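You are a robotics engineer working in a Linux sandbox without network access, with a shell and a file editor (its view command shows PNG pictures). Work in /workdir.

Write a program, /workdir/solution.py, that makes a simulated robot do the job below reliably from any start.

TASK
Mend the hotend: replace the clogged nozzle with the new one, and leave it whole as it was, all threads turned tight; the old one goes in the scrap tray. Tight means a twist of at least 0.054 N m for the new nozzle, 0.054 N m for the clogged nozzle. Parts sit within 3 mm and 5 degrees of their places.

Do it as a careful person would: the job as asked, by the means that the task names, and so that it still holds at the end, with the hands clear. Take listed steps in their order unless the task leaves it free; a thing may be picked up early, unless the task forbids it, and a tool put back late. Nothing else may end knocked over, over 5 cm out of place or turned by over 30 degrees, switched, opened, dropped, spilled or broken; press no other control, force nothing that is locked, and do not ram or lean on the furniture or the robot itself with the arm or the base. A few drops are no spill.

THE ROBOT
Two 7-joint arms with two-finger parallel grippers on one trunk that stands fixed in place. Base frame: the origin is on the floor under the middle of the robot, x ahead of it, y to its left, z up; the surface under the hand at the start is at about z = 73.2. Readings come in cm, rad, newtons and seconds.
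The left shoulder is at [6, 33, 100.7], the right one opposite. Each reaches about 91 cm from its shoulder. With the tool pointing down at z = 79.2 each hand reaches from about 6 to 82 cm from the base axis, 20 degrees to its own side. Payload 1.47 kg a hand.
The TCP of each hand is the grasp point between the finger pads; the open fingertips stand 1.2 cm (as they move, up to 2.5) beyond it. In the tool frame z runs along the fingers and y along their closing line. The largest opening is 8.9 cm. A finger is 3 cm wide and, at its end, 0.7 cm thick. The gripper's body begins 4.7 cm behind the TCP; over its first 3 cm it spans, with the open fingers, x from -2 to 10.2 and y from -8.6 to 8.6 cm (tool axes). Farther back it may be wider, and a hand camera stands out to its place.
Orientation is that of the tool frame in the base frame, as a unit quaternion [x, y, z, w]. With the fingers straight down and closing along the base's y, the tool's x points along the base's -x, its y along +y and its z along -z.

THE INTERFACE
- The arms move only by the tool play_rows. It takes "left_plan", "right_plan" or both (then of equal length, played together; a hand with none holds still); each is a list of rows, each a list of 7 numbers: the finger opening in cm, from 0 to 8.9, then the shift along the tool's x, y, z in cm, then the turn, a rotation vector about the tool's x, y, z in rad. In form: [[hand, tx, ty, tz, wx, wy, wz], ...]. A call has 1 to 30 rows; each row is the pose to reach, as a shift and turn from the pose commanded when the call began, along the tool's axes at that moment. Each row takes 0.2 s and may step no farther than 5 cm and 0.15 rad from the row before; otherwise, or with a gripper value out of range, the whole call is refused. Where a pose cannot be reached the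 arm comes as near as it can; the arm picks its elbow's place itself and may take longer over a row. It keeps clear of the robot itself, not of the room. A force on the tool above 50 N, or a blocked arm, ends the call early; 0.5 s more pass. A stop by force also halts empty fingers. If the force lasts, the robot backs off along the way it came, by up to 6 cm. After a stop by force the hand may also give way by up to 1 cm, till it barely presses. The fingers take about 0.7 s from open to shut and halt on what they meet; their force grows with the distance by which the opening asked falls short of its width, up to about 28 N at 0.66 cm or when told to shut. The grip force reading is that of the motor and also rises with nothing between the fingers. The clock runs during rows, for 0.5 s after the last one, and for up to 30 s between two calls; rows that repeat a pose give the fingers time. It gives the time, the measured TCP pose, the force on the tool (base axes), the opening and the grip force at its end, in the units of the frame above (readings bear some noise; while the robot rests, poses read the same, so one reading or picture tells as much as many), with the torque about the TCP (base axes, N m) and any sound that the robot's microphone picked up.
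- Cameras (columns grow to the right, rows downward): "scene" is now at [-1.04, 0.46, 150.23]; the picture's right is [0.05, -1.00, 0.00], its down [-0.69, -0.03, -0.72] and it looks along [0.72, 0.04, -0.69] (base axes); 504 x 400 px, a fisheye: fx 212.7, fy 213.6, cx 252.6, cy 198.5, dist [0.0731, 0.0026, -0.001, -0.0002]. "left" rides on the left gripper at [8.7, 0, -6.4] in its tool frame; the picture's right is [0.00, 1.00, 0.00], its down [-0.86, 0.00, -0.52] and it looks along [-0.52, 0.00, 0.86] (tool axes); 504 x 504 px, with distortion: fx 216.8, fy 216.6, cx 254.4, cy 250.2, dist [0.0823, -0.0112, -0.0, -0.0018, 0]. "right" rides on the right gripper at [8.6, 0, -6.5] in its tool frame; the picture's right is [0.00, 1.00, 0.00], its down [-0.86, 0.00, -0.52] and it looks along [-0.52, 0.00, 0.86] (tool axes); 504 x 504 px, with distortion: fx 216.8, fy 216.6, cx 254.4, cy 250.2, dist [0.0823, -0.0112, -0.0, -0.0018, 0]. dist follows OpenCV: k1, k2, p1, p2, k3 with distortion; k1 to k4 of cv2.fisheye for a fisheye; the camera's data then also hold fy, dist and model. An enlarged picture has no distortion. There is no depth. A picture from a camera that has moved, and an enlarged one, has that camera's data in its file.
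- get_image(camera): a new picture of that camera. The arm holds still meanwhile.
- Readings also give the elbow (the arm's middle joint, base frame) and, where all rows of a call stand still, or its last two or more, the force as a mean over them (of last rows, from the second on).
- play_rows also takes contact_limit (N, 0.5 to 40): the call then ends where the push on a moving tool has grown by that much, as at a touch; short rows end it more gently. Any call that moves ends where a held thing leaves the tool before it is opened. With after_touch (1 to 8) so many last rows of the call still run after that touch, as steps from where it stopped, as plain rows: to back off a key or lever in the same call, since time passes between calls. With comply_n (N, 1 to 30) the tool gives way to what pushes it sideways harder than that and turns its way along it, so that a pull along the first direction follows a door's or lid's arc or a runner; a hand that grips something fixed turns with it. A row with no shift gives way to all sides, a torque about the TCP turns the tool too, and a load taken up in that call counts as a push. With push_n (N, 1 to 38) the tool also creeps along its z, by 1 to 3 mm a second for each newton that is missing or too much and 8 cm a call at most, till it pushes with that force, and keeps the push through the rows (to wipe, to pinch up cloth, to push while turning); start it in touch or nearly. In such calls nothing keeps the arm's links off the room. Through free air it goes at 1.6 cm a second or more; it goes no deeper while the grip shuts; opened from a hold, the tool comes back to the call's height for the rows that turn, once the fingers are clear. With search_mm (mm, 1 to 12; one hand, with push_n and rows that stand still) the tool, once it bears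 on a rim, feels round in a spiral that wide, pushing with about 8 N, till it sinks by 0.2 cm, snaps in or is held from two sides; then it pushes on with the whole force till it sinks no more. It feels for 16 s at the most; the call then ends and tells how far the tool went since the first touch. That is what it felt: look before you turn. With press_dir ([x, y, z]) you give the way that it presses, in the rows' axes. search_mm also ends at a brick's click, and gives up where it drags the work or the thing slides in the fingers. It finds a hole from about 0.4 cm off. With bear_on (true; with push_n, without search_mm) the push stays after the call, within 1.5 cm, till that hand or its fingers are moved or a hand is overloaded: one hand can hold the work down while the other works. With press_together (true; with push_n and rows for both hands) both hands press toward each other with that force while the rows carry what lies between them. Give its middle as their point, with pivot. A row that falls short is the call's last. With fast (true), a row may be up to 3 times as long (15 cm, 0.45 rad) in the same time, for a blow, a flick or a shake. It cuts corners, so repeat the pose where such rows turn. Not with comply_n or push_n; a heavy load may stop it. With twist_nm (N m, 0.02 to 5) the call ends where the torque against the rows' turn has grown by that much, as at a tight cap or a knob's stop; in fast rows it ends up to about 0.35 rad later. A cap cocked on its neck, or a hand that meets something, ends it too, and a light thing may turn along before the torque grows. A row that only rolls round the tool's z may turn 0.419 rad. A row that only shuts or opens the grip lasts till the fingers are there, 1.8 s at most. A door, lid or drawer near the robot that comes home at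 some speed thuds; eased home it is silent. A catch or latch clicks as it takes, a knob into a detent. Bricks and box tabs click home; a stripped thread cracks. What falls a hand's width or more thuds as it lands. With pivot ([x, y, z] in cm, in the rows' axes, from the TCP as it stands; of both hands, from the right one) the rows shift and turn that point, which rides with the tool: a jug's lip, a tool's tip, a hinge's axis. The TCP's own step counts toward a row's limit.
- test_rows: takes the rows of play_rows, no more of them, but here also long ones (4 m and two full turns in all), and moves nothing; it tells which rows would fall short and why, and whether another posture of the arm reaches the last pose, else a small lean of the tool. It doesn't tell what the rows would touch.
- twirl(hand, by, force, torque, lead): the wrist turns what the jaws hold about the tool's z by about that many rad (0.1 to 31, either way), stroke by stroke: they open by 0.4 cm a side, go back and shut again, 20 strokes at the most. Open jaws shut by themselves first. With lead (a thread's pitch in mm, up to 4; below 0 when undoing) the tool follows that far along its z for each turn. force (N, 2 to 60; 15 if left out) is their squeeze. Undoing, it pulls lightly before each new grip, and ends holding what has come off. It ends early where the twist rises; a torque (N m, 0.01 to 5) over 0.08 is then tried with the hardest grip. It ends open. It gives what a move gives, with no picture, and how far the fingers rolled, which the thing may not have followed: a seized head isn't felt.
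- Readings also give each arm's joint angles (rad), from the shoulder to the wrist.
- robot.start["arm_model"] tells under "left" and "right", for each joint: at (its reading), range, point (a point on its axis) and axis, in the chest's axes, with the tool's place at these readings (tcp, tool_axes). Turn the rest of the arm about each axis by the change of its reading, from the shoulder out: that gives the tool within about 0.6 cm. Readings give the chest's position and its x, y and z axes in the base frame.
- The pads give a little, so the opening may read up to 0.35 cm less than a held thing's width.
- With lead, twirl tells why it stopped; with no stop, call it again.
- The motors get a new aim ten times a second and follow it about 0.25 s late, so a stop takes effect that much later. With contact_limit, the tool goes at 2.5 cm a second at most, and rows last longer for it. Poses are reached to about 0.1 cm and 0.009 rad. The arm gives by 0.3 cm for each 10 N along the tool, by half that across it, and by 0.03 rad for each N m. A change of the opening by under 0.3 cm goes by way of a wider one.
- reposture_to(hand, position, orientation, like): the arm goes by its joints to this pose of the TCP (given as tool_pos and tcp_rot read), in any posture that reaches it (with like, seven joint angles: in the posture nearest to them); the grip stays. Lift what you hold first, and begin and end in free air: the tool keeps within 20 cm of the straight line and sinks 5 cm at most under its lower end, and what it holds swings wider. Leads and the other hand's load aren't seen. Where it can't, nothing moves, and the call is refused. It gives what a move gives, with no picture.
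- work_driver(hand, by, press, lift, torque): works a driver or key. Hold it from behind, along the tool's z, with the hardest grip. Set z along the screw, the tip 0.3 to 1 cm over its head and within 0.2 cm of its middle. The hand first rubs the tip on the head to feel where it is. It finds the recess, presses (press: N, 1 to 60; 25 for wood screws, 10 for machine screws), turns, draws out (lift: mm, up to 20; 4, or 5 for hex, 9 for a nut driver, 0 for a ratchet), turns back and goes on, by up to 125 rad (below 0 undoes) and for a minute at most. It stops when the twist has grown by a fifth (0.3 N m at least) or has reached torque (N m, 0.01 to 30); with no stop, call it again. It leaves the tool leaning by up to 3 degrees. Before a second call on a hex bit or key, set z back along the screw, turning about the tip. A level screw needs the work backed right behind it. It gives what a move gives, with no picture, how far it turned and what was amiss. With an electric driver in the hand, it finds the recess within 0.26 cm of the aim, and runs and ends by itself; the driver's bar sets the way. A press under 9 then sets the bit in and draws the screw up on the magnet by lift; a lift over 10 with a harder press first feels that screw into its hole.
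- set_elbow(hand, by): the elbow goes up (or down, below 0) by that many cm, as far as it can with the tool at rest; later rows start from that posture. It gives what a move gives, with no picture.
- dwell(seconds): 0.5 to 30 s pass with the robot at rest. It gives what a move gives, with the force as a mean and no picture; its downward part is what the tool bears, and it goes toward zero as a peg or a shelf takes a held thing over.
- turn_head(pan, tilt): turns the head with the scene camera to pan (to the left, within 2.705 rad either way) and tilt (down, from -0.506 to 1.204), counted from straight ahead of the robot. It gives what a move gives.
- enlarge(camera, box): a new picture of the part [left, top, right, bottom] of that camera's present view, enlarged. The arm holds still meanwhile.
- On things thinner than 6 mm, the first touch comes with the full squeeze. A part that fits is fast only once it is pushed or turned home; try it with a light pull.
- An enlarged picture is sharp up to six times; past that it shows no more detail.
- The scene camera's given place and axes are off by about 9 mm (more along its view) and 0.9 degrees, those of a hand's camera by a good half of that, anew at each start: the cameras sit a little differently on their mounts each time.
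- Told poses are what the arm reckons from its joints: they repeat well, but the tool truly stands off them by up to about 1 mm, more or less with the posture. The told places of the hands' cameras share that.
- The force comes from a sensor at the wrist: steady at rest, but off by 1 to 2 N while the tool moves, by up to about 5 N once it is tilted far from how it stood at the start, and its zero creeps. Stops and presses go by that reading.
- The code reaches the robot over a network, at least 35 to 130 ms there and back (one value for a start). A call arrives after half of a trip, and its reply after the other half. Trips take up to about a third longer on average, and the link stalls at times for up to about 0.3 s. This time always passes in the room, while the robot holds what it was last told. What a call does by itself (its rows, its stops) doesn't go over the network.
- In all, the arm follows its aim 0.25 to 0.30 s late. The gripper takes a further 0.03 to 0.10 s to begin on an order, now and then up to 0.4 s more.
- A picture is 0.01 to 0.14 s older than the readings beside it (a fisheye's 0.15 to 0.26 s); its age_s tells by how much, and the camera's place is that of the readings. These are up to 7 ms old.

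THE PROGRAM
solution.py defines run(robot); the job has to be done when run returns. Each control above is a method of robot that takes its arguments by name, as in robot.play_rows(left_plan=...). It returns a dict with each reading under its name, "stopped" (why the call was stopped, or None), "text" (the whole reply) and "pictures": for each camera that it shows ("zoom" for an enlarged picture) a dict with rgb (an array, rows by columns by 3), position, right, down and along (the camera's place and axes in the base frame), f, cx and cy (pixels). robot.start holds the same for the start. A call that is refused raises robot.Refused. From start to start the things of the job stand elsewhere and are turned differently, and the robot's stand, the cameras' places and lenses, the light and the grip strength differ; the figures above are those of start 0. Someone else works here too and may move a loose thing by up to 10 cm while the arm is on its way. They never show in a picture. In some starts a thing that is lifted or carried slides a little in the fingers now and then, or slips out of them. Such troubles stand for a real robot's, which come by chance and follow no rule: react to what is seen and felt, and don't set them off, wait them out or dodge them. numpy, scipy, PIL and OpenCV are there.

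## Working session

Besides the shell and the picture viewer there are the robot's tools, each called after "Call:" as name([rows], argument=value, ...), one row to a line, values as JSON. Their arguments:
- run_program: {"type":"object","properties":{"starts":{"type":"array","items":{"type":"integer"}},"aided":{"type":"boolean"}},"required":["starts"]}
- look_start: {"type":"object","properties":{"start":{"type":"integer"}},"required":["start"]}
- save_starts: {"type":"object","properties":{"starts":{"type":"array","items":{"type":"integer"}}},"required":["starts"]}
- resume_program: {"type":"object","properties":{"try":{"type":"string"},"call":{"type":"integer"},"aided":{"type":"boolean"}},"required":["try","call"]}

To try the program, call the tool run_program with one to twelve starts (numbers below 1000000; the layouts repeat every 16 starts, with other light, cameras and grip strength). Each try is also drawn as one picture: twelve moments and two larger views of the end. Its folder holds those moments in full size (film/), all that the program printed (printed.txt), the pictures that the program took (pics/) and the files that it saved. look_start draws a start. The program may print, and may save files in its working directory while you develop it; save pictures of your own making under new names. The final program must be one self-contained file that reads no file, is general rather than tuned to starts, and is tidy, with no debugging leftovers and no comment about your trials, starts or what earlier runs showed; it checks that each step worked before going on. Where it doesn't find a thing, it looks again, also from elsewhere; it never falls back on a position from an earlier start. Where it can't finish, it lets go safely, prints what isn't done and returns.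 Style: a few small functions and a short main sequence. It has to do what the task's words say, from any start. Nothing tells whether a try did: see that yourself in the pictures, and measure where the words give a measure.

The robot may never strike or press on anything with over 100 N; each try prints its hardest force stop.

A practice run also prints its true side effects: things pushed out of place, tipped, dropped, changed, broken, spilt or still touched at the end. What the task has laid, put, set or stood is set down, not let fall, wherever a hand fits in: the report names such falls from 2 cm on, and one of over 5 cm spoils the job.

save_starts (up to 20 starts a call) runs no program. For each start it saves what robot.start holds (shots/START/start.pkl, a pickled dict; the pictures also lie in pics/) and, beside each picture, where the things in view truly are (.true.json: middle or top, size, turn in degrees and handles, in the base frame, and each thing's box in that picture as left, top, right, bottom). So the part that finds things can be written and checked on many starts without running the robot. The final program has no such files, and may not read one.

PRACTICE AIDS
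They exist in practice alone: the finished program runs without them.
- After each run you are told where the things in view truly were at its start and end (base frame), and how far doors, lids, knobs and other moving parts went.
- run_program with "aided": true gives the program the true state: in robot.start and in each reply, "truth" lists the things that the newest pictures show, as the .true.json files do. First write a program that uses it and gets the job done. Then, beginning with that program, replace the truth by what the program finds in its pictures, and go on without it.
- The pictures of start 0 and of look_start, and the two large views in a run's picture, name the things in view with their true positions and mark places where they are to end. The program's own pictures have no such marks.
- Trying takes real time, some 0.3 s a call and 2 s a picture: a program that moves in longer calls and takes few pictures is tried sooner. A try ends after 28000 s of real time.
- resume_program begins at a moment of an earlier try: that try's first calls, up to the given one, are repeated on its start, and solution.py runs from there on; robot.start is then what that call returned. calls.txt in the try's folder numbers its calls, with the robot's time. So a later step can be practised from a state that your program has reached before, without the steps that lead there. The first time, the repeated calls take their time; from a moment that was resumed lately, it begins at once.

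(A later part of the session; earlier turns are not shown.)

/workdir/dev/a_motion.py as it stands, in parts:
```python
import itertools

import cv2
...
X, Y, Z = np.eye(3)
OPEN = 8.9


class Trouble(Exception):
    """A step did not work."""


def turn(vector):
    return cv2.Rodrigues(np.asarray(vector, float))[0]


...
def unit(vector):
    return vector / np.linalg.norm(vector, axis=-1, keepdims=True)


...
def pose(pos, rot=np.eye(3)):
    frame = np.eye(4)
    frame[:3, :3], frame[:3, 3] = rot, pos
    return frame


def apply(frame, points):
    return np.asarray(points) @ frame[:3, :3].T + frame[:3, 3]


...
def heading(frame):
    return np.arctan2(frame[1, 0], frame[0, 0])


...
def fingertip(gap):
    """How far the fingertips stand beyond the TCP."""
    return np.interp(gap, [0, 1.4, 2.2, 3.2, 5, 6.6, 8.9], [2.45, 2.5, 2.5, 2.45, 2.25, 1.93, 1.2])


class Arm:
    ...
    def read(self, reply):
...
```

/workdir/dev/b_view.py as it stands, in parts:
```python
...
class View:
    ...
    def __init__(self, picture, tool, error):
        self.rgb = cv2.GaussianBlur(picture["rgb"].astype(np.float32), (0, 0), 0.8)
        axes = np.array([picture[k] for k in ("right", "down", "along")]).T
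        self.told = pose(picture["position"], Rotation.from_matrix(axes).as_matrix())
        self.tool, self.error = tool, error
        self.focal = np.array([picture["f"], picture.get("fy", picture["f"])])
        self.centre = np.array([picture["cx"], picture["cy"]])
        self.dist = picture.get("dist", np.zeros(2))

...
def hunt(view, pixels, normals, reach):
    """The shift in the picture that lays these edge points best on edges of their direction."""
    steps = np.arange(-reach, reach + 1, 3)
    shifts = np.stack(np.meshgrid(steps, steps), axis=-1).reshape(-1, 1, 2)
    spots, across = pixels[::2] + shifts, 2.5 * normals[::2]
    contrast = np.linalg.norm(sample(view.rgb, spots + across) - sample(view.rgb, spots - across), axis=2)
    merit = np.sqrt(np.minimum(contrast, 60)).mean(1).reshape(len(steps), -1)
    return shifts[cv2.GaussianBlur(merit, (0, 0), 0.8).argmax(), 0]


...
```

View /tmp/a.png

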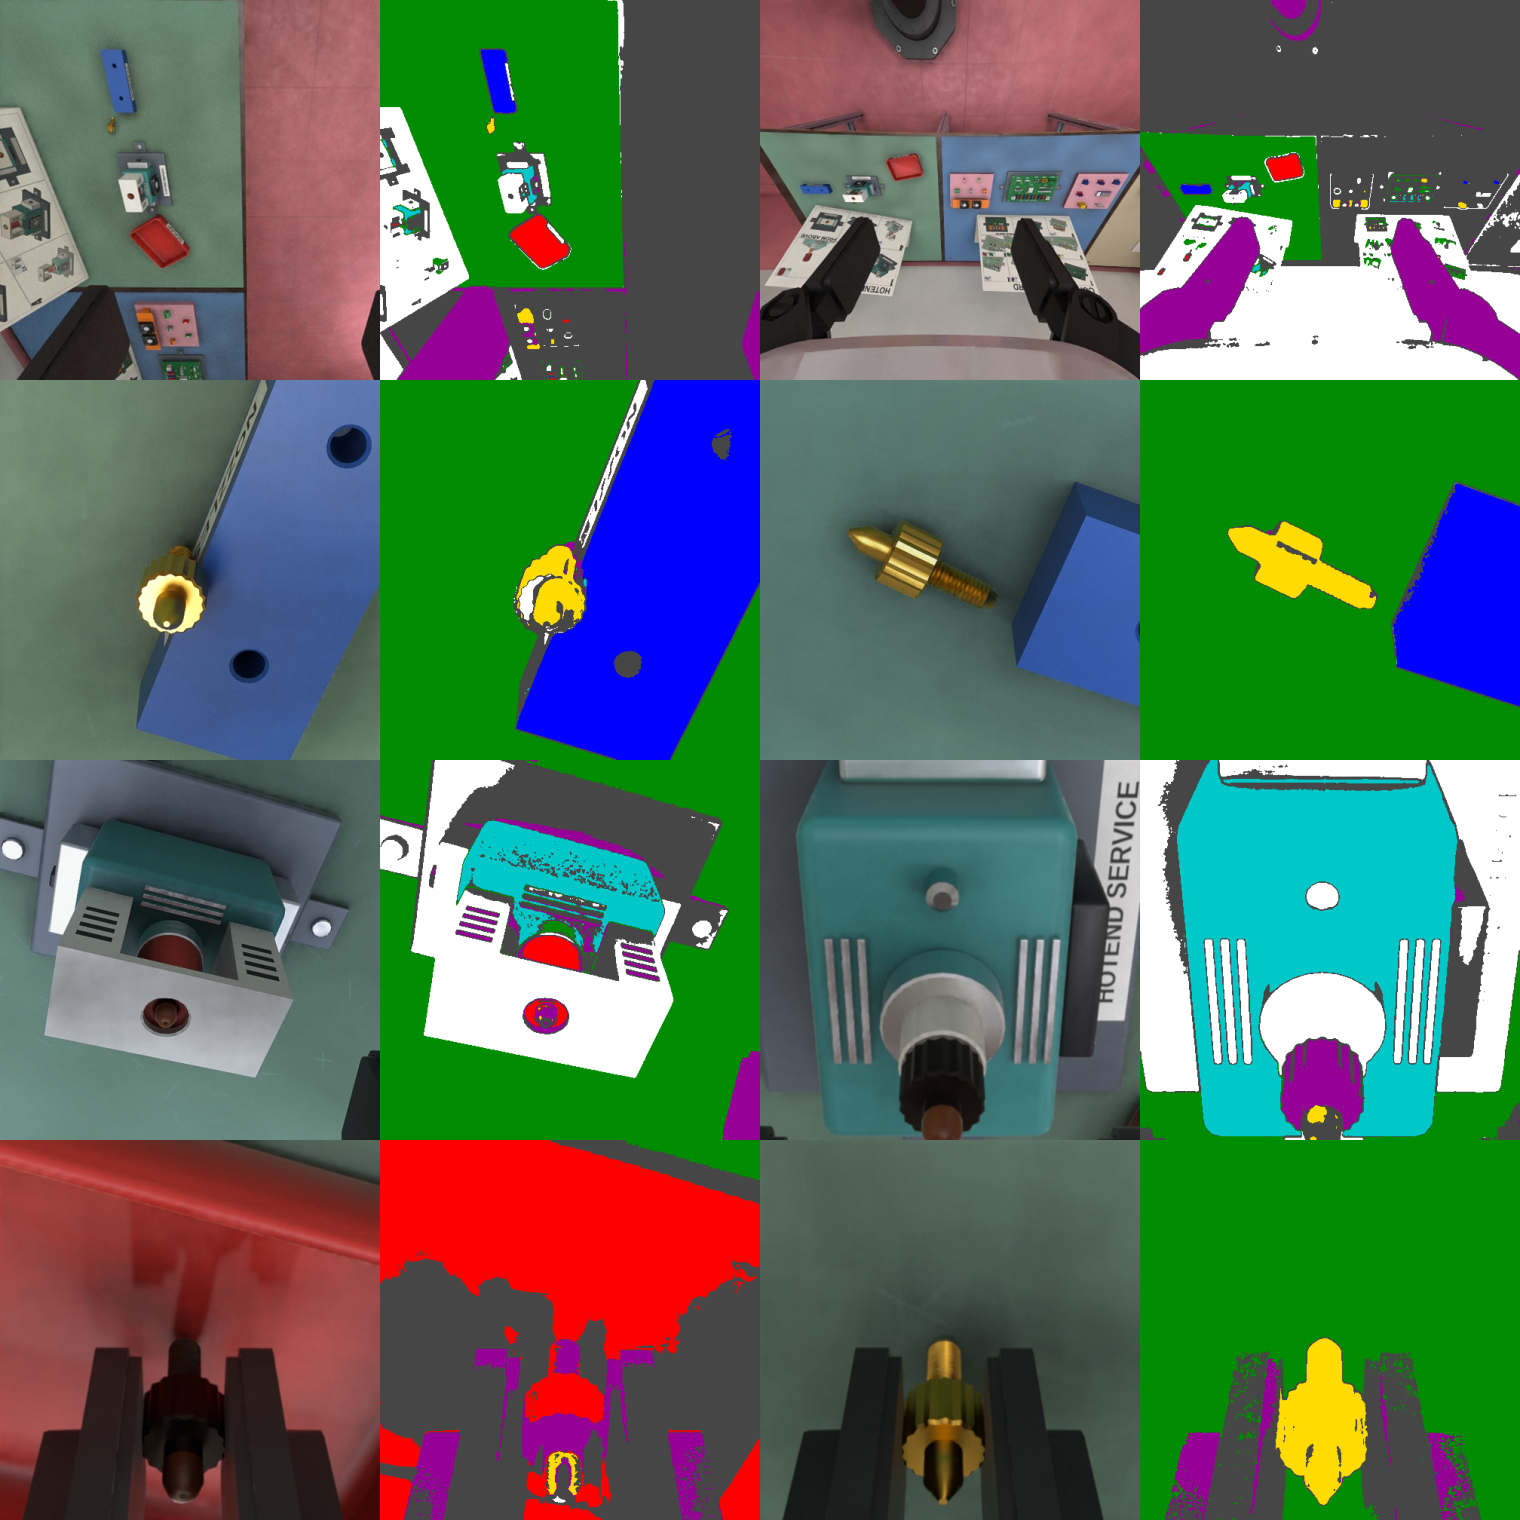

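```bash
cd /workdir; cp dev/b_view.py dev/old_b_view.py; cat > dev/b_shapes.py <<'E'


# Shapes of the things, each in its own frame with z up from the middle of its foot.

def grid(low, high, step):
    axes = [np.linspace(a, b, int(np.ceil((b - a) / step)) + 1) for a, b in zip(low, high)]
    return np.stack(np.meshgrid(*axes, indexing="ij"), axis=-1).reshape(-1, 3)


def ring(radius, z):
    angles = np.linspace(0, 2 * np.pi, 36, endpoint=False)
    return np.c_[radius * np.cos(angles), radius * np.sin(angles), np.full(36, z)]


def loop(points):
    return list(zip(points, np.roll(points, 1, axis=0)))


def prism(outline, half_width, across=1):
    """The edges of a prism that has this outline and reaches along the axis across."""
    front, back = (np.insert(np.array(outline, float), across, w, axis=1) for w in (-half_width, half_width))
    return loop(front) + loop(back) + list(zip(front, back))


class Box:
    """With lean, its sides in y lean inward by that much for each cm of height."""

    def __init__(self, low, high, lean=0.0):
        self.middle, self.half, self.lean = np.add(high, low) / 2, np.abs(np.subtract(high, low)) / 2, lean
        self.corners = self.middle + self.half * list(itertools.product((-1, 1), repeat=3))

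    def distance(self, points):
        beyond = np.abs(points - self.middle) - self.half
        beyond[..., 1] += self.lean * points[..., 2]
        return np.linalg.norm(np.maximum(beyond, 0), axis=-1) + np.minimum(beyond.max(-1), 0)

    def lines(self, eye):
        return []


class Round:
    def __init__(self, bottom, top, radius, top_radius=None):
        self.heights, self.radii = np.array([bottom, top]), np.array([radius, top_radius or radius])
        self.corners = np.vstack([ring(r, z) for r, z in zip(self.radii, self.heights)])

    def distance(self, points):
        z = points[..., 2]
        aside = np.hypot(points[..., 0], points[..., 1]) - np.interp(z, self.heights, self.radii)
        return np.maximum(aside, np.maximum(self.heights[0] - z, z - self.heights[1]))

    def lines(self, eye):
        radius = self.radii[0] + np.diff(self.radii)[0] / np.diff(self.heights)[0] * (eye[2] - self.heights[0])
        spread = np.arccos(np.clip(radius / np.hypot(*eye[:2]), -1, 1))
        return [[(r * np.cos(a), r * np.sin(a), z) for r, z in zip(self.radii, self.heights)]
                for a in np.arctan2(eye[1], eye[0]) + np.array([-spread, spread])]


class Shape:
    """Solid parts, the lines that show on them, and swatches: points with the colour seen there."""

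    def __init__(self, name, parts, lines=(), colour=None, swatches=(), width=None, hold=None):
        self.name, self.parts, self.lines, self.width, self.hold = name, parts, list(lines), width, hold
        self.round = isinstance(parts[0], Round)
        self.corners = np.vstack([part.corners for part in parts])
        self.bounds = Box(self.corners.min(0), self.corners.max(0))
        self.middle, self.size = self.bounds.middle, 2 * self.bounds.half.max()
        self.swatches = list(swatches)
        if colour:
            reach = self.size * 0.15
            points = np.random.default_rng(0).uniform(-1, 1, (4000, 3)) * (self.bounds.half + 2 * reach) + self.middle
            away = self.distance(points)
            self.swatches = [(colour, points[away < 0][:50], 1), (colour, points[abs(away / reach - 1) < 0.6][:70], 0)]

    def distance(self, points):
        away = self.bounds.distance(points)
        near = away < 3
        away[near] = np.min([part.distance(points[near]) for part in self.parts], axis=0)
        return away

    def edges(self, eye):
        """Evenly spaced points on the edges, with the edges' directions."""
        lines = np.array([line for part in self.parts for line in part.lines(eye)] + self.lines, float)
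        spans = lines[:, 1] - lines[:, 0]
        lengths = np.linalg.norm(spans, axis=1)
        ends = np.cumsum(lengths)
        places = (np.arange(400) + 0.5) / 400 * ends[-1]
        index = np.searchsorted(ends, places)
        return lines[index, 1] - unit(spans[index]) * (ends[index] - places)[:, None], unit(spans[index])


def rims(*circles):
    return [line for radius, z in circles for line in loop(ring(radius, z))]


def nozzle(name, colour):
    parts = [Round(0, 0.35, 0.17, 0.3), Round(0.35, 1.6, 0.3), Round(1.6, 2.53, 0.69), Round(2.53, 3.02, 0.3),
             Round(3.02, 3.5, 0.3, 0.07)]
    return Shape(name, parts, rims((0.17, 0), (0.69, 1.6), (0.69, 2.53), (0.07, 3.5)), colour, width=1.4, hold=(2.07, 0.35))


def tray_outline(z):
    return np.array([(x * (5.1 + 0.9 * np.cos(a)), y * (3.6 + 0.9 * np.sin(a)), z)
                     for x, y in ((1, 1), (-1, 1), (-1, -1), (1, -1)) for a in np.linspace(0, np.pi / 2, 4)[::x * y]])


NEW, OLD = nozzle("new nozzle", "brass"), nozzle("clogged nozzle", "black")
COVER = Shape("heater cover", [Round(0, 2.5, 1.1)], rims((1.1, 0), (0.8, 0), (1.1, 2.5), (0.41, 2.5)), "red",
              width=2.2, hold=(1.6, 0.7))
DUCT = Shape("fan duct", [Box((-3.3, -1.6, 0), (-1.42, 1.6, 3.9)), Box((1.42, -1.6, 0), (3.3, 1.6, 3.9)),
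                          Box((-3.3, -1.6, 3.57), (3.3, 1.6, 3.9))],
             rims((0.72, 3.9)) + prism([(-3.3, 0), (-1.42, 0), (-1.42, 3.57), (1.42, 3.57), (1.42, 0), (3.3, 0),
                                        (3.3, 3.9), (-3.3, 3.9)], 1.6), "white", width=6.6, hold=(2.8, 0.95))
HOTEND = Shape("hotend", [Box((-6, -5, 0), (6, 5, 0.5)), Box((-8.6, -1.2, 0), (8.6, 1.2, 0.6)),
                          Box((-5.2, -1.8, 0), (5.2, 1.8, 3.6)), Box((-3.6, -2.3, 0), (3.6, 2.3, 5.6)),
                          Box((-1.9, -3.1, 0), (1.9, 3.1, 5)), Box((-2.7, -0.2, 0), (2.7, 0.2, 6.4)),
                          Round(5.6, 6.55, 1.1), Round(6.55, 7.75, 0.75)],
               swatches=[("white", grid((-3, -1.3, 9.5), (3, 1.3, 9.5), 1), 1), ("mat", ring(11, 0), 1),
                         ("teal", grid((-3.3, -2.1, 3.5), (3.3, 2.1, 5.5), 1.5), 1)])
BLOCK = Shape("nozzle holder", [Box((-5, -1.5, 0), (5, 1.5, 2))], prism([(-5, 0), (5, 0), (5, 2), (-5, 2)], 1.5), "blue")
TRAY = Shape("scrap tray", [Box((-6, -4.5, 0), (6, 4.5, 0.4))] + [
    wall for s in (-1, 1) for wall in (Box((5.6 * s, -4.5, 0), (6 * s, 4.5, 2.8)), Box((-6, 4.1 * s, 0), (6, 4.5 * s, 2.8)))],
    loop(tray_outline(2.8)) + loop(tray_outline(0)), "red")
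LEAFLET = Shape("leaflet", [Box((-21, -9.65, 0), (21, 9.65, 26.5), lean=0.364)], prism([(-9.65, 0), (9.65, 0), (0, 26.5)], 21, 0),
                swatches=[("white", np.array([(x, 0.364 * z - 9.65, z) for x, _, z in grid((-20, 0, 1), (20, 0, 25), 6)]), 1),
                          ("white", grid((-20.4, -9.4, 0.7), (20.4, -9.4, 0.7), 1.5), 1),
                          ("mat", grid((-21, -10.8, 0), (21, -10.8, 0), 1.5), 1)])
SEAT_HEIGHT = {DUCT: 5.6, COVER: 6.6, OLD: 6.2, NEW: 6.5}


@functools.lru_cache(maxsize=None)
def hand(gap):
    """The hand in the tool's frame, and points on it with the room that each is to have."""
    g, tip = gap / 2, fingertip(gap)
    parts = [Box((-2.8, -4.8, -16), (2.8, 4.8, -4.7)), Box((-5.5, -1.6, -13), (-2, 1.6, -7.5)),
             Box((7.4, -1.3, -9), (10.2, 1.3, -4.5)), Box((3, -0.5, -12), (7.4, 0.5, -8)), Box((-5, -5, -28), (5, 5, -15))]
    for s in (-1, 1):
        parts += [Box((-1.5, g * s, tip - 3.3), (1.5, (g + 0.75) * s, tip)),
                  Box((-1.5, g * s, tip - 6), (1.5, (g + 2.2) * s, tip - 3.3)),
                  Box((-1.5, g * s, -8), (1.5, min(g + 5.2, 8.6) * s, tip - 6))]
    points = np.vstack([grid(p.corners[0], p.corners[-1], max(0.5, p.half.max() / 2.5)) for p in parts])
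    return Shape("hand", parts[5:]), points, 0.08 + 0.08 * (tip - points[:, 2])
E
cat > dev/c_view.py <<'E'


# Seeing.

class View:
    """A picture of an arm's camera. It shares that camera's error: its true frame in the told one."""

    def __init__(self, picture, arm):
        self.rgb = cv2.GaussianBlur(picture["rgb"].astype(np.float32), (0, 0), 0.8)
        tones = np.log((self.rgb + 4) / (arm.mat_colour + 4), dtype=np.float32)
        self.tones = np.dstack([tones[..., 0] - tones[..., 1], tones[..., 2] - tones[..., 1], tones[..., 1]])
        axes = np.array([picture[k] for k in ("right", "down", "along")]).T
        self.told, self.error = pose(picture["position"], Rotation.from_matrix(axes).as_matrix()), arm.camera_error
        self.fingers = (hand(round(arm.gap, 1))[0], arm.tool)
        self.focal = np.array([picture["f"], picture.get("fy", picture["f"])])
        self.centre = np.array([picture["cx"], picture["cy"]])
        self.dist = picture.get("dist", np.zeros(2))

    def eye(self):
        return (self.told @ self.error)[:3, 3]

    def scale(self, point):
        """Pixels for each cm."""
        return self.focal[0] / np.linalg.norm(point - self.eye())

    def project(self, points, error=None):
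        frame = self.told @ (self.error if error is None else error)
        local = (np.asarray(points) - frame[:3, 3]) @ frame[:3, :3]
        flat = local[..., :2] / np.maximum(local[..., 2:], 0.1)
        r2 = np.minimum((flat ** 2).sum(-1, keepdims=True), 3)
        return flat * (1 + r2 * (self.dist[0] + r2 * self.dist[1])) * self.focal + self.centre

    def shows(self, colour, points, blur=1.0):
        """How far the picture has this colour at these points, from 0 to 1."""
        mask = cv2.inRange(self.tones, *COLOURS[colour]).astype(np.float32) / 255
        return sample(cv2.GaussianBlur(mask, (0, 0), blur), self.project(points))


def sample(image, pixels):
    pixels = np.clip(pixels, -9, 9999).astype(np.float32)
    flat = np.resize(pixels, (-(-pixels.size // 2000), 1000, 2))
    values = cv2.remap(image, flat, None, cv2.INTER_LINEAR).reshape(-1, *image.shape[2:])
    return values[:pixels.size // 2].reshape(pixels.shape[:-1] + image.shape[2:])


def distance(things, points):
    return np.min([shape.distance(apply(np.linalg.inv(frame), points)) for shape, frame in things], axis=0)


def in_sight(points, eye, things):
    rays = points + unit(eye - points) * np.geomspace(0.04, 9, 28)[:, None, None]
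    return distance(things, rays).min(0) > -0.012


def likeness(shape, views, places, rots):
    """How well the colours agree with the shape, for each place of its middle and each turn."""
    merit = 1
    for view, (colour, points, wanted) in itertools.product(views, shape.swatches):
        share = view.shows(colour, places[:, None, None] + (points - shape.middle) @ rots.transpose(0, 2, 1)).mean(-1)
        merit = merit * (share if wanted else 1 - share)
    return merit ** (1 / len(views))


def spot(shape, views, places, rots):
    """The best frame for each turn, as (merit, frame), the best first."""
    colour, blur = shape.swatches[0][0], shape.bounds.half.min() / 2
    merit = np.prod([v.shows(colour, places, np.clip(blur * v.scale(places.mean(0)), 1, 12)) for v in views], axis=0)
    places = places[np.argsort(-merit)[:600]]
    merit = likeness(shape, views, places, rots)
    found = [(m.max(), pose(places[m.argmax()] - rot @ shape.middle, rot)) for m, rot in zip(merit.T, rots)]
    return sorted(found, key=lambda item: -item[0])


def hunt(view, pixels, normals, reach):
    """The shift in the picture that lays these edge points best on edges of their direction."""
    steps = np.arange(-reach, reach + 1, 3)
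    shifts = np.stack(np.meshgrid(steps, steps), axis=-1).reshape(-1, 1, 2)
    spots, across = pixels[::2] + shifts, 2.5 * normals[::2]
    contrast = np.linalg.norm(sample(view.rgb, spots + across) - sample(view.rgb, spots - across), axis=2)
    merit = np.sqrt(np.minimum(contrast, 60)).mean(1).reshape(len(steps), -1)
    return shifts[cv2.GaussianBlur(merit, (0, 0), 0.8).argmax(), 0]


def match_edges(shape, frame, view, others, reach, roam=0):
    """For each edge point in sight: the point, its normal in the picture, the edge found and its weight."""
    points, ways = shape.edges(apply(np.linalg.inv(frame), view.eye()))
    pixels = view.project(apply(frame, points))
    keep = in_sight(apply(frame, points), view.eye(), [(shape, frame), view.fingers, *others])
    keep &= np.all((pixels > reach + 4) & (pixels < np.array(view.rgb.shape[1::-1]) - reach - 4), axis=1)
    keep[0] |= not keep.any()
    points, ways, pixels = points[keep], ways[keep], pixels[keep]
    along = unit(view.project(apply(frame, points + 0.01 * ways)) - pixels + 1e-9)
    normals = along[:, ::-1] * [1, -1]
    if roam:
        pixels = pixels + hunt(view, pixels, normals, roam)
    offsets = np.arange(-reach - 2, reach + 3)
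    spots = pixels[:, None] + normals[:, None] * offsets[:, None]
    colours = np.mean([sample(view.rgb, spots + along[:, None] * k) for k in (-1.5, 0, 1.5)], axis=0)
    slope = np.linalg.norm(colours[:, 2:] - colours[:, :-2], axis=2)
    left, mid, right = slope[:, :-2], slope[:, 1:-1], slope[:, 2:]
    merit = np.sqrt(mid) * ((mid >= left) & (mid > right)) * np.exp(-0.7 * (offsets[2:-2] / reach) ** 2)
    pick = np.arange(len(points)), merit.argmax(1)
    fine = 0.5 * (right - left)[pick] / np.maximum((2 * mid - left - right)[pick], 1e-6)
    found = pixels + normals * (pick[1] - reach + np.clip(fine, -0.5, 0.5))[:, None]
    weight = np.clip((mid[pick] - 5) / 15, 0, 1) * (merit[pick] > 0) / max(len(points), 60)
    return points, normals, found, weight


def fit(shape, frame, views, slack, others=(), roam=0, calibrate=False):
    """Lay a shape's edges on the pictures'. Gives the least share of edges found in a view, and its frame.

    slack: how far it may be off, as shifts along and turns about its own axes.
    With calibrate, the camera's error is fitted too and kept.
    """
    slack = np.r_[slack, CAMERA_SLACK if calibrate else []]
    centre, error = pose(shape.middle), views[0].error.copy()

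    def frames(change):
        change = change * slack
        moved = frame @ centre @ pose(change[:3], turn(change[3:6])) @ np.linalg.inv(centre)
        return moved, error @ pose(change[6:9], turn(change[9:])) if calibrate else None

    def misses(change):
        moved, camera = frames(change)
        return [((view.project(apply(moved, points), camera) - found) * normals).sum(1)
                for view, (points, normals, found, _) in zip(views, matches)]

    change = np.zeros(len(slack))
    widest = max(3, 0.3 * views[0].scale(frame[:3, 3]))
    for reach, roam in zip(np.minimum((12, 10, 7, 5, 3, 3), int(widest)), (roam, roam // 3, 0, 0, 0, 0)):
        matches = [match_edges(shape, frames(change)[0], view, others, reach, roam) for view in views]
        trust = 40 * np.concatenate([m[3] for m in matches])
        for lenience in (max(roam, 1), 1, 1):
            miss = np.concatenate(misses(change))
            slope = np.array([np.concatenate(misses(change + d)) - miss for d in 1e-3 * np.eye(len(slack))]) * 1e3
            weight = trust / (1 + (miss / (0.4 * reach * lenience)) ** 2) ** 2
            change -= np.linalg.solve(slope * weight @ slope.T + np.eye(len(slack)), slope @ (weight * miss) + change)
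        if calibrate:
            views[0].error[:] = frames(change)[1]
    return min(m[3] @ (np.abs(miss) < 2) for m, miss in zip(matches, misses(change))), frames(change)[0]
E
python3 - <<'E'
s=open('dev/a_motion.py').read()
s=s.replace("import itertools\n","import functools\nimport itertools\n")
s=s.replace("OPEN = 8.9\n","""OPEN = 8.9
CAMERA_SLACK = [0.5, 0.5, 0.5, 0.012, 0.012, 0.012]
# Ranges of log(red / green), log(blue / green) and log(green), each taken against the mat's.
COLOURS = {"mat": ((-0.1, -0.1, -1.2), (0.1, 0.1, 1)), "white": ((0.1, -0.02, -0.6), (0.45, 0.3, 9)),
           "teal": ((-2, 0.05, -2), (-0.12, 0.4, 1)), "red": ((0.8, -0.3, -3), (4, 0.4, 1)),
           "blue": ((-1, 0.45, -2), (0.2, 2, 1)), "brass": ((0.15, -4, -2), (1.1, -0.25, 2)),
           "black": ((-0.1, -0.5, -9), (1.2, 0.4, -1.0))}
""")
open('dev/a_motion.py','w').write(s)
E
cat > dev/tl.py <<'E'
import pickle,glob,json,time,types
for _f in ('a_motion','b_shapes','c_view'): exec(open(f'dev/{_f}.py').read())
np.set_printoptions(suppress=True, precision=3, linewidth=220)
errs=pickle.load(open('dev/errs.pkl','rb'))
def matc(rgb):
    p=rgb.reshape(-1,3).astype(float); return np.median(p[(p[:,1]>1.05*p[:,0])&(p[:,1]>p[:,2])&(p[:,1]>50)],0)
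def load(f,err=None,mat=None):
    d=pickle.load(open(f,'rb')); 
    if err is None: err=d.get('err',np.eye(4))
    if mat is None: mat=d['mat'] if 'mat' in d else matc(d['pic']['rgb'])
    v=View(d['pic'],types.SimpleNamespace(tool=d['tool'],gap=d['gap'],camera_error=err,mat_colour=mat)); v.tool=d['tool']; v.gap=d['gap']; v.raw=d['pic']['rgb']; v.T={t['name']:t for t in d.get('truth') or []}; v.d=d; return v
def draw(v,items,k=1,others=()):
    im=cv2.resize(v.raw[:,:,::-1],None,fx=k,fy=k,interpolation=cv2.INTER_CUBIC).copy()
    for sh,F in items:
        P=apply(F,sh.edges(apply(np.linalg.inv(F),v.eye()))[0]); P=P[in_sight(P,v.eye(),[(sh,F),v.fingers,*others])]
        for u in (np.clip(v.project(P),-99,999)+.5)*k-.5: cv2.circle(im,(int(u[0]*16),int(u[1]*16)),14,(255,0,255),-1,cv2.LINE_AA,4)
    return im
def sheet(ims,cols,out='/tmp/a.png',size=None):
    if size: ims=[cv2.resize(i,(size,size),interpolation=cv2.INTER_AREA) for i in ims]
    ims=list(ims)
    while len(ims)%cols: ims.append(ims[0]*0)
    cv2.imwrite(out,np.vstack([np.hstack(ims[i:i+cols]) for i in range(0,len(ims),cols)]))
def tune(make,par,sets,names=None,steps=(.04,.02,.01),slack=None):
    def cost(p):
        sh=make(**p); c=0
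        for F,V in sets:
            if slack is not None: F=fit(sh,F,V,slack)[1]
            for v in V:
                P,N,fo,w=match_edges(sh,F,v,(),5); m=((v.project(apply(F,P))-fo)*N).sum(1); c+=np.sum(w*np.exp(-m**2/3))
        return c
    best=cost(par)
    for st in steps:
        for k in names or par:
            for sg in (1,-1):
                while True:
                    p=dict(par); p[k]=round(p[k]+sg*st,3); c=cost(p)
                    if c>best+1e-4: par,best=p,c
                    else: break
    return par,best
def yaws(n,span=2*np.pi): return np.array([turn(Z*a) for a in np.arange(n)*span/n])
E
cat > /tmp/t.py <<'E'
exec(open('dev/tl.py').read())
ims=[]
for s in (0,2,3,4,7,9,10,11,12,14,15,24):
    side='right' if s in(2,3) else 'left'; other='left' if side=='right' else 'right'
    V=[load(f'runs/013_start{s}/snap_wide_{side}.pkl'),load(f'runs/013_start{s}/snap_wide_{other}.pkl')]
    T={**V[0].T,**V[1].T}; out=[]; t0=time.time()
    for sh,nm,n,span in ((HOTEND,'fan duct',18,np.pi),(TRAY,'scrap',18,np.pi),(BLOCK,None,18,np.pi),(LEAFLET,'hotend leaflet',72,2*np.pi)):
        pl=grid((20,-55,73.2+sh.middle[2]),(105,55,73.2+sh.middle[2]),1.0 if sh is LEAFLET else .7)
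        m,F=spot(sh,V,pl,yaws(n,span))[0]
        t=T.get(nm); e=(F[:2,3]-(t.get('centre') or t['top'])[:2]).round(1) if t else F[:2,3].round(1)
        print(s,sh.name,round(m,3),e,round((np.degrees(heading(F))-(t['yaw'] if t else 0)+90)%180-90),end=' | ')
        if sh is not HOTEND: out.append((sh,F))
    print(round(time.time()-t0,1))
    ims.append(draw(V[0],out))
sheet([ims[i] for i in (0,1,2,7,10,11)],3)
E
python3 /tmp/t.py
```

```text
0 hotend 0.0 [ 31.4 -42.1] 30 | 0 scrap tray 0.487 [ 0.  -2.1] -62 | 0 nozzle holder 0.697 [38.8 -4.2] -10 | 0 leaflet 0.671 [ 65. -34.] 0 | 1.3
2 hotend 0.0 [31.8  6.9] -90 | 2 scrap tray 0.496 [ 0.9 -0.5] -2 | 2 nozzle holder 0.636 [ 73.6 -34.8] -90 | 2 leaflet 0.356 [100. -10.] 75 | 1.2
3 hotend 0.013 [ 17.2 -13.7] -30 | 3 scrap tray 0.498 [ 0.4 -0.4] 1 | 3 nozzle holder 0.604 [ 73.  -45.3] -90 | 3 leaflet 0.366 [ 96. -35.] 85 | 1.2
4 hotend 0.0 [ 12.6 -35.2] 0 | 4 scrap tray 0.529 [0.8 0.1] -11 | 4 nozzle holder 0.706 [40.2  0.7] -10 | 4 leaflet 0.591 [ 68. -28.] 5 | 1.3
7 hotend 0.001 [ -1.4 -15. ] -20 | 7 scrap tray 0.476 [-0.   1.5] -43 | 7 nozzle holder 0.705 [39.5  1.4] -10 | 7 leaflet 0.538 [ 59. -19.] 5 | 1.2
9 hotend 0.014 [ -6.3 -18.5] -10 | 9 scrap tray 0.498 [-0.3  0.7] -33 | 9 nozzle holder 0.702 [39.5  0.7] -10 | 9 leaflet 0.576 [ 61. -21.] 5 | 1.3
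10 hotend 0.0 [ 12.6 -24.8] 0 | 10 scrap tray 0.525 [0.  0.8] -26 | 10 nozzle holder 0.706 [39.5  0.7] -10 | 10 leaflet 0.509 [ 69. -19.] -5 | 1.2
11 hotend 0.0 [ 24.5 -31. ] -70 | 11 scrap tray 0.496 [-0.1  1.1] -32 | 11 nozzle holder 0.682 [33.9  1.4] 0 | 11 leaflet 0.69 [ 57. -23.] 0 | 1.2
12 hotend 0.0 [ 27.9 -37.3] -20 | 12 scrap tray 0.495 [-0.4 -1.1] -66 | 12 nozzle holder 0.625 [39.5  1.4] 10 | 12 leaflet 0.488 [ 66. -29.] 0 | 1.4
14 hotend 0.008 [ -9.  -22.7] 0 | 14 scrap tray 0.478 [ 0.8 -0.6] -62 | 14 nozzle holder 0.673 [40.2  1.4] -10 | 14 leaflet 0.5 [ 58. -24.] 10 | 1.3
15 hotend 0.0 [ 17.4 -57.5] 0 | 15 scrap tray 0.503 [-0.3  0.9] -39 | 15 nozzle holder 0.711 [40.2  1.4] 0 | 15 leaflet 0.721 [ 64. -26.] -15 | 1.2
24 hotend 0.0 [ 22.3 -23.3] 0 | 24 scrap tray 0.529 [0.8 0.2] -5 | 24 nozzle holder 0.7 [40.2 -3.5] 0 | 24 leaflet 0.566 [ 64. -23.] -5 | 1.4
```

```bash
cd /workdir; python3 - <<'E'
s=open('dev/c_view.py').read()
s=s.replace("""    merit = np.prod([v.shows(colour, places, np.clip(blur * v.scale(places.mean(0)), 1, 12)) for v in views], axis=0)
    places = places[np.argsort(-merit)[:600]]
""","""    merit = np.min([v.shows(colour, places, np.clip(blur * v.scale(places.mean(0)), 1, 12)) for v in views], axis=0)
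    places = places[np.argsort(-merit)[:np.clip(np.sum(merit > 0.25 * merit.max()), 1, 2500)]]
""")
open('dev/c_view.py','w').write(s)
s=open('dev/b_shapes.py').read()
s=s.replace("""               swatches=[("white", grid((-3, -1.3, 9.5), (3, 1.3, 9.5), 1), 1), ("mat", ring(11, 0), 1),
                         ("teal", grid((-3.3, -2.1, 3.5), (3.3, 2.1, 5.5), 1.5), 1)])""","""               swatches=[("teal", grid((-3.3, -2.1, 3.5), (3.3, 2.1, 5.5), 1.5), 1), ("mat", ring(11, 0), 1),
                         ("white", grid((-3, -1.3, 9.5), (3, 1.3, 9.5), 1), 1), ("mat", grid((-5.5, -4.5, 0.5), (5.5, 4.5, 0.5), 2), 0)])""")
s=s.replace("""    loop(tray_outline(2.8)) + loop(tray_outline(0)), "red")""","""    loop(tray_outline(2.8)) + loop(tray_outline(0)),
    swatches=[("red", grid((-5.4, -3.9, 2.5), (5.4, 3.9, 2.5), 1.5), 1), ("red", tray_outline(2.5) * [1.15, 1.2, 1], 0)])""")
s=s.replace("""        self.swatches = list(swatches)
        if colour:""","""        self.swatches = list(swatches)
        if colour:""")
open('dev/b_shapes.py','w').write(s)
E
cat > /tmp/t.py <<'E'
exec(open('dev/tl.py').read())
ims=[]; FLAT=[1,1,1e-4,1e-4,1e-4,.15]
for s in (0,2,3,4,7,9,10,11,12,14,15,24):
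    side='right' if s in(2,3) else 'left'; other='left' if side=='right' else 'right'
    V=[load(f'runs/013_start{s}/snap_wide_{side}.pkl'),load(f'runs/013_start{s}/snap_wide_{other}.pkl')]
    T={**V[0].T,**V[1].T}; out=[]; t0=time.time()
    O=load(f'runs/013_start{s}/snap_over_{side}.pkl',errs[s]); W=load(f'runs/013_start{s}/snap_wide_{side}.pkl',errs[s])
    for sh,nm,n,span,VV in ((HOTEND,'fan duct',18,np.pi,V),(LEAFLET,'hotend leaflet',72,2*np.pi,V),(TRAY,'scrap',18,np.pi,[O]),(BLOCK,None,18,np.pi,[O]),(NEW,'new nozzle',1,1,[O])):
        pl=grid((20,-55,73.2+sh.middle[2]),(105,55,73.2+sh.middle[2]),min(1.5,sh.size/(20 if sh is HOTEND else 12)))
        if sh is NEW: pl=pl[(pl[:,0]<86)&(pl[:,1]<(20 if side=='left' else 8))]
        m,F=spot(sh,VV,pl,yaws(n,span))[0]; q=0
        if sh in (LEAFLET,TRAY,BLOCK): q,F=fit(sh,F,[W if sh is LEAFLET else O],FLAT,roam=6)
        t=T.get(nm); e=(F[:2,3]-(t.get('centre') or t['top'])[:2]).round(1) if t else F[:2,3].round(1)
        print(s,sh.name[:6],'%.2f %.2f'%(m,q),e,round((np.degrees(heading(F))-(t['yaw'] if t else 0)+90)%180-90),end=' | ')
        if sh is not HOTEND: out.append((sh,F))
    print(round(time.time()-t0,1))
    ims.append(draw(O,out))
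sheet([ims[i] for i in (0,1,2,7,10,11)],3)
E
python3 /tmp/t.py
```

```text
0 hotend 0.16 0.00 [-1.2 -0.9] 0 | 0 leafle 0.69 0.75 [ 65.8 -33.6] 2 | 0 scrap  0.98 0.67 [-0.2  0.2] 0 | 0 nozzle 0.72 0.75 [40.1 -3.9] 0 | 0 new no 0.63 0.00 [0.2 0.5] -66 | 0.9
2 hotend 0.18 0.00 [-1.   0.5] 0 | 2 leafle 0.41 0.49 [ 98.8 -13.2] 76 | 2 scrap  0.98 0.78 [-0.2 -0.3] 0 | 2 nozzle 0.74 0.77 [ 73.3 -35.1] 90 | 2 new no 0.56 0.00 [-0.   0.1] -49 | 1.2
3 hotend 0.17 0.00 [-1.   0.2] 10 | 3 leafle 0.36 0.76 [ 96.8 -34.5] 84 | 3 scrap  0.99 0.93 [-0.2 -0.3] 0 | 3 nozzle 0.73 0.88 [ 73.3 -45.1] 88 | 3 new no 0.61 0.00 [ 0.1 -0. ] 63 | 1.1
4 hotend 0.18 0.00 [ 0.5 -0.8] 0 | 4 leafle 0.52 0.61 [ 68.3 -27.5] 7 | 4 scrap  0.99 0.87 [-0.6 -0. ] 0 | 4 nozzle 0.71 0.76 [39.8  1. ] 0 | 4 new no 0.11 0.00 [-0.1 -0.8] 79 | 0.9
7 hotend 0.16 0.00 [-0.4  0.1] 0 | 7 leafle 0.47 0.61 [ 59.2 -19.5] 4 | 7 scrap  0.98 0.91 [-0.3  0.1] 0 | 7 nozzle 0.74 0.75 [39.9  1.2] 0 | 7 new no 0.14 0.00 [ 22.7 -53.6] -59 | 0.8
9 hotend 0.21 0.00 [-0.4 -0.8] 0 | 9 leafle 0.54 0.49 [ 61.2 -21.3] 4 | 9 scrap  0.97 0.77 [-0.7 -0.2] 0 | 9 nozzle 0.73 0.75 [39.7  1. ] 0 | 9 new no 0.66 0.00 [-0.  -0.4] -82 | 0.7
10 hotend 0.17 0.00 [-0.4 -0.8] 0 | 10 leafle 0.49 0.59 [ 71.  -19.5] -5 | 10 scrap  0.96 0.82 [-0.4  0.2] 0 | 10 nozzle 0.74 0.75 [39.9  1.2] 0 | 10 new no 0.54 0.00 [-0.3  0.6] -82 | 0.7
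11 hotend 0.13 0.00 [-1.4 -0.8] 0 | 11 leafle 0.63 0.76 [ 57.6 -22.6] 1 | 11 scrap  0.99 0.75 [-0.3  0.1] 0 | 11 nozzle 0.75 0.67 [34.9  1.9] 0 | 11 new no 0.61 0.00 [-0.1  0.1] -27 | 0.8
12 hotend 0.08 0.00 [-1.2 -0.8] -90 | 12 leafle 0.31 0.58 [ 66.4 -29.9] -4 | 12 scrap  0.95 0.74 [-0.5 -0.1] 0 | 12 nozzle 0.72 0.76 [39.8  1.2] 0 | 12 new no 0.60 0.00 [-0.2 -0.2] 47 | 0.9
14 hotend 0.15 0.00 [-0.4  0.1] 0 | 14 leafle 0.50 0.59 [ 59.9 -24.2] 11 | 14 scrap  0.97 0.80 [-0.5  0.1] 0 | 14 nozzle 0.74 0.75 [39.9  1.2] 0 | 14 new no 0.70 0.00 [-0.  -0.1] 31 | 0.7
15 hotend 0.15 0.00 [-0.4  0.1] 0 | 15 leafle 0.67 0.45 [ 63.  -25.8] -15 | 15 scrap  0.99 0.88 [-0.1  0.2] 1 | 15 nozzle 0.74 0.76 [40.1  1.1] 0 | 15 new no 0.70 0.00 [ 0.2 -0. ] 21 | 0.7
24 hotend 0.13 0.00 [ 0.5 -0.1] 0 | 24 leafle 0.48 0.55 [ 68.6 -24.2] -5 | 24 scrap  0.96 0.89 [-0.4 -0.1] -1 | 24 nozzle 0.72 0.75 [39.9 -3.9] 0 | 24 new no 0.68 0.00 [ 0.2 -0.2] 44 | 0.7
```

View /tmp/a.png

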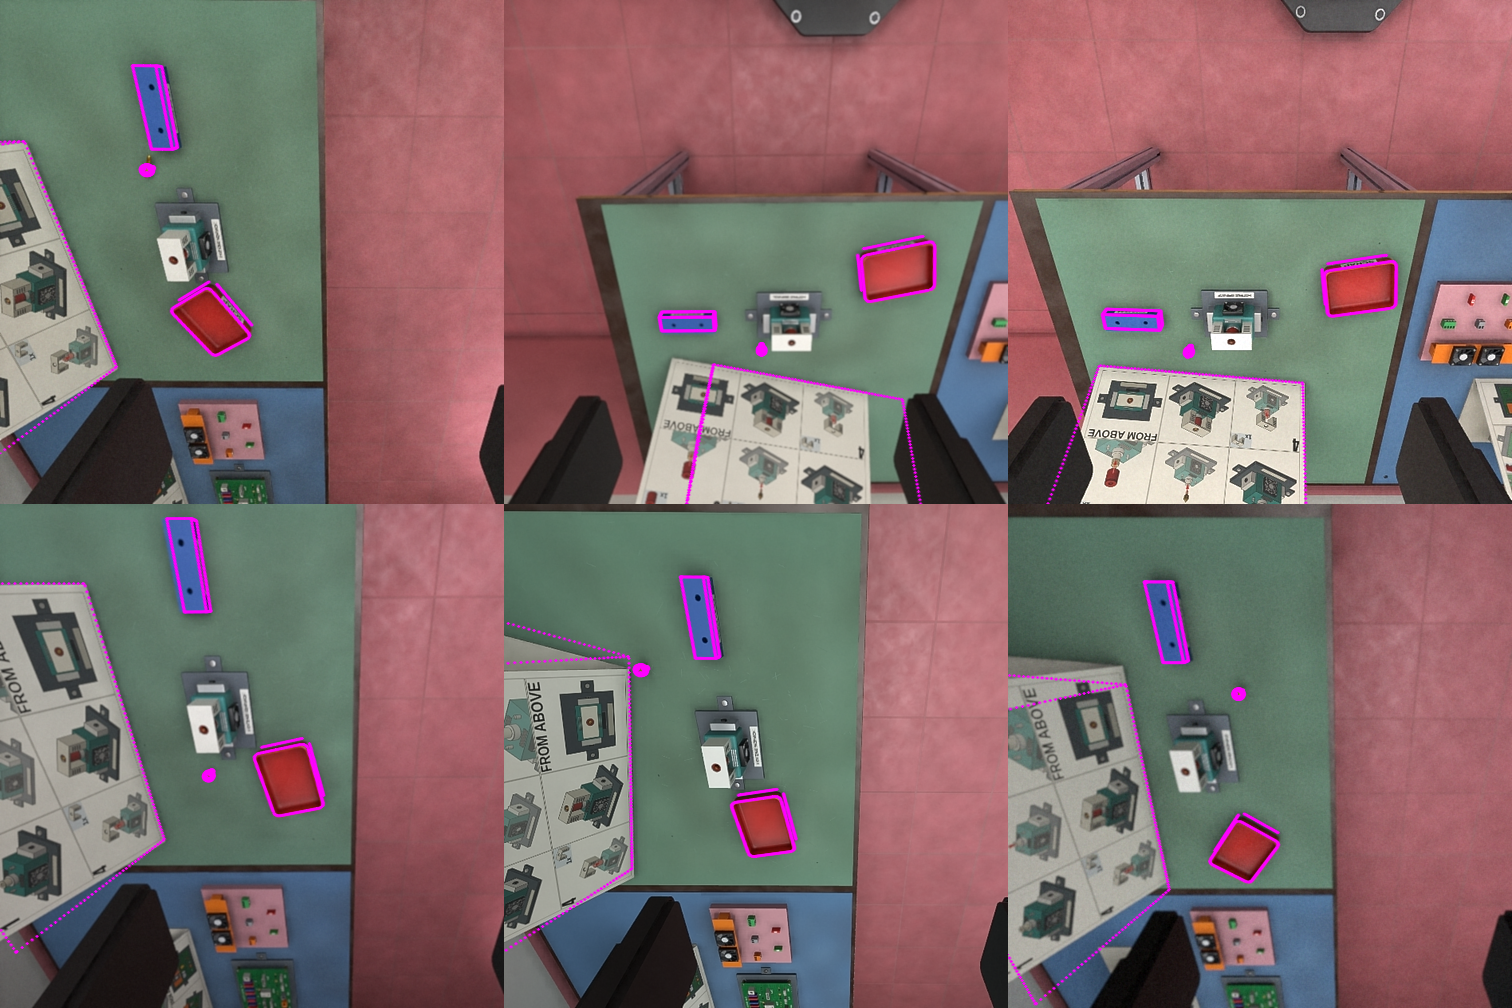

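```bash
cd /workdir; python3 - <<'E'
s=open('dev/c_view.py').read()
s=s.replace("""    for view, (colour, points, wanted) in itertools.product(views, shape.swatches):""","""    for view, (colour, points, weight) in itertools.product(views, shape.swatches):""")
s=s.replace("merit = merit * (share if wanted else 1 - share)","merit = merit * (1 - max(weight, 0) + weight * share)")
open('dev/c_view.py','w').write(s)
s=open('dev/b_shapes.py').read()
s=s.replace("""            self.swatches = [(colour, points[away < 0][:50], 1), (colour, points[abs(away / reach - 1) < 0.6][:70], 0)]""",
"""            shell = points[abs(away / reach - 1) < 0.6][:50]
            self.swatches = [(colour, points[away < 0][:50], 1), (colour, shell, -1), ("mat", shell, 0.6)]""")
s=s.replace("""("white", grid((-3, -1.3, 9.5), (3, 1.3, 9.5), 1), 1), ("mat", grid((-5.5, -4.5, 0.5), (5.5, 4.5, 0.5), 2), 0)])""","""("bright", grid((-3, -1.3, 9.5), (3, 1.3, 9.5), 1), 1),
                         ("mat", grid((-5.5, -4.5, 0.5), (5.5, 4.5, 0.5), 2), -1)])""")
s=s.replace("[1.15, 1.2, 1], 0)","[1.15, 1.2, 1], -1)")
s=s.replace("""("mat", grid((-21, -10.8, 0), (21, -10.8, 0), 1.5), 1)])""","""("mat", grid((-21, -10.8, 0), (21, -10.8, 0), 1.5), 1),
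                          ("white", np.array([(s * x, -9, 0) for s in (-1, 1) for x in (22, 23, 24, 26)]), -1)])""")
s=s.replace("""swatches: points with the colour seen there.""","""swatches: (colour, points, weight).

    A weight below 0 says that the colour is not to be seen at those points.
    """)
open('dev/b_shapes.py','w').write(s)
s=open('dev/a_motion.py').read()
s=s.replace('''"black": ((-0.1, -0.5, -9), (1.2, 0.4, -1.0))}''','''"black": ((-0.1, -0.5, -9), (1.2, 0.4, -1)), "bright": ((0.1, -0.02, 0.15), (0.45, 0.3, 9))}''')
open('dev/a_motion.py','w').write(s)
E
sed -i 's/^sheet/#sheet/' /tmp/t.py; python3 /tmp/t.py | cut -d'|' -f1,2,5; cat > /tmp/u.py <<'E'
exec(open('dev/tl.py').read())
FLAT=[1,1,1e-4,1e-4,1e-4,.15]; ims=[]; sets=[]; nsets=[]
for s in (4,9,10):
    mat=matc(load(f'runs/013_start{s}/snap_wide_left.pkl').raw)
    V=[load(f'runs/014_start{s}/snap_blk{i}.pkl',errs[s],mat) for i in (0,1)]
    m,F=spot(BLOCK,V,grid((30,-5,74.2),(50,10,74.2),.5),yaws(36,np.pi))[0]; q,F=fit(BLOCK,F,V,FLAT,roam=15); print(m,q,F[:3,3],np.degrees(heading(F))); sets.append((F,V))
    V=[load(f'runs/014_start{s}/snap_noz{i}.pkl',errs[s],mat) for i in (0,1)]; c=np.array(V[0].T['new nozzle']['centre'])
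    rots=np.array([np.eye(3),turn(Y*np.pi)]+[r@turn(Y*np.pi/2) for r in yaws(24)])
    t0=time.time(); res=spot(NEW,V,grid(c-[5,5,1],c+[5,5,7],.25),rots); t1=time.time()
    for m,F in res[:3]:
        q,G=fit(NEW,F,V,[.3,.3,.3,.3,.3,1e-4],roam=15); print('  ',round(m,2),round(q,2),apply(G,NEW.middle)-c,G[:3,2],round(t1-t0,2),round(time.time()-t1,2))
    G=fit(NEW,res[0][1],V,[.3,.3,.3,.3,.3,1e-4],roam=15)[1]; nsets.append((G,V))
    ims+=[draw(v,[(NEW,G)]) for v in V]
sheet(ims,3)
def blk(l,w,h): return Shape('b',[Box((-l,-w,0),(l,w,h))],prism([(-l,0),(l,0),(l,h),(-l,h)],w))
print(tune(blk,dict(l=5,w=1.5,h=2),sets,steps=(.1,.05),slack=FLAT))
def noz(r0,z0,r,z1,R,z2,rn,z3,r4,z4):
    return Shape('n',[Round(0,z0,r0,r),Round(z0,z1,r),Round(z1,z2,R),Round(z2,z3,rn),Round(z3,z4,rn,r4)],rims((r0,0),(R,z1),(R,z2),(r4,z4)))
print(tune(noz,dict(r0=.17,z0=.35,r=.3,z1=1.6,R=.69,z2=2.53,rn=.3,z3=3.02,r4=.07,z4=3.5),nsets,steps=(.02,),slack=[.1,.1,.1,.1,.1,1e-4]))
E
python3 /tmp/u.py
```

```text
0 hotend 0.14 0.00 [-1.2 -0.9] 0 | 0 leafle 0.51 0.75 [ 65.8 -33.6] 2 | 0 new no 0.49 0.00 [0.2 0.5] -66 
2 hotend 0.14 0.00 [-0.1  0.5] 10 | 2 leafle 0.31 0.49 [ 98.8 -13.3] 76 | 2 new no 0.39 0.00 [-0.   0.1] -49 
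3 hotend 0.14 0.00 [-1.   0.2] 10 | 3 leafle 0.32 0.76 [ 96.8 -34.5] 84 | 3 new no 0.44 0.00 [ 0.1 -0. ] 63 
4 hotend 0.15 0.00 [ 0.5 -0.8] 0 | 4 leafle 0.41 0.71 [ 69.2 -27.4] 7 | 4 new no 0.05 0.00 [-0.4 -0.2] 79 
7 hotend 0.13 0.00 [-0.4  0.1] 0 | 7 leafle 0.31 0.41 [ 58.1 -21.1] 10 | 7 new no 0.05 0.00 [ 22.7 -53.6] -59 
9 hotend 0.19 0.00 [-0.4 -0.8] 0 | 9 leafle 0.43 0.58 [ 59.2 -21.4] 4 | 9 new no 0.42 0.00 [-0.  -0.4] -82 
10 hotend 0.14 0.00 [-0.4 -0.8] 0 | 10 leafle 0.37 0.62 [ 71.1 -19.5] -5 | 10 new no 0.43 0.00 [-0.3  0.6] -82 
11 hotend 0.12 0.00 [-1.4 -0.8] 0 | 11 leafle 0.56 0.76 [ 57.6 -22.6] 1 | 11 new no 0.50 0.00 [-0.1  0.1] -27 
12 hotend 0.07 0.00 [-1.2 -0.8] -40 | 12 leafle 0.24 0.55 [ 67.5 -30.8] 5 | 12 new no 0.44 0.00 [-0.2 -0.2] 47 
14 hotend 0.13 0.00 [0.5 0.1] 0 | 14 leafle 0.38 0.62 [ 59.1 -24.4] 11 | 14 new no 0.51 0.00 [-0.  -0.1] 31 
15 hotend 0.13 0.00 [-0.4  0.1] 0 | 15 leafle 0.41 0.60 [ 64.8 -26.2] -14 | 15 new no 0.59 0.00 [ 0.2 -0. ] 21 
24 hotend 0.12 0.00 [ 0.5 -0.1] 0 | 24 leafle 0.30 0.47 [ 71.2 -24.4] -5 | 24 new no 0.55 0.00 [ 0.2 -0.2] 44 
0.60227185 0.70319825 [39.943  1.812 73.2  ] 0.08316945645306754
   0.45 0.59 [-0.055 -0.011 -0.024] [-0.004  0.044  0.999] 0.18 0.07
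   0.43 0.23 [ 0.038  0.048 -0.052] [-0.901 -0.431  0.058] 0.18 0.14
   0.43 0.64 [-0.055  0.011  0.609] [-0.003 -0.07  -0.998] 0.18 0.21
0.60192835 0.67221534 [39.992  1.825 73.2  ] -0.04622883973988924
   0.61 0.55 [-0.032  0.035  0.769] [ 0.003  0.002 -1.   ] 0.24 0.08
   0.59 0.68 [-0.025  0.05   0.118] [-0.012 -0.02   1.   ] 0.24 0.15
   0.58 0.1 [-0.009  0.203  0.656] [ 0.357 -0.934 -0.014] 0.24 0.23
0.6018279 0.70522386 [40.037  1.852 73.2  ] 0.15313765957742156
   0.6 0.35 [-0.368  0.032 -0.312] [-0.067 -0.081 -0.994] 0.42 0.08
   0.59 0.24 [-0.227  0.326 -0.23 ] [-0.525 -0.85   0.049] 0.42 0.15
   0.58 0.2 [-0.643 -0.231 -0.383] [ 0.538  0.843 -0.018] 0.42 0.22
({'l': 5, 'w': 1.8, 'h': 2}, np.float64(5.051792049832416))
({'r0': 0.19, 'z0': 0.35, 'r': 0.3, 'z1': 1.68, 'R': 0.69, 'z2': 2.51, 'rn': 0.3, 'z3': 3.04, 'r4': 0.07, 'z4': 3.5}, np.float64(3.0589810501959))
```

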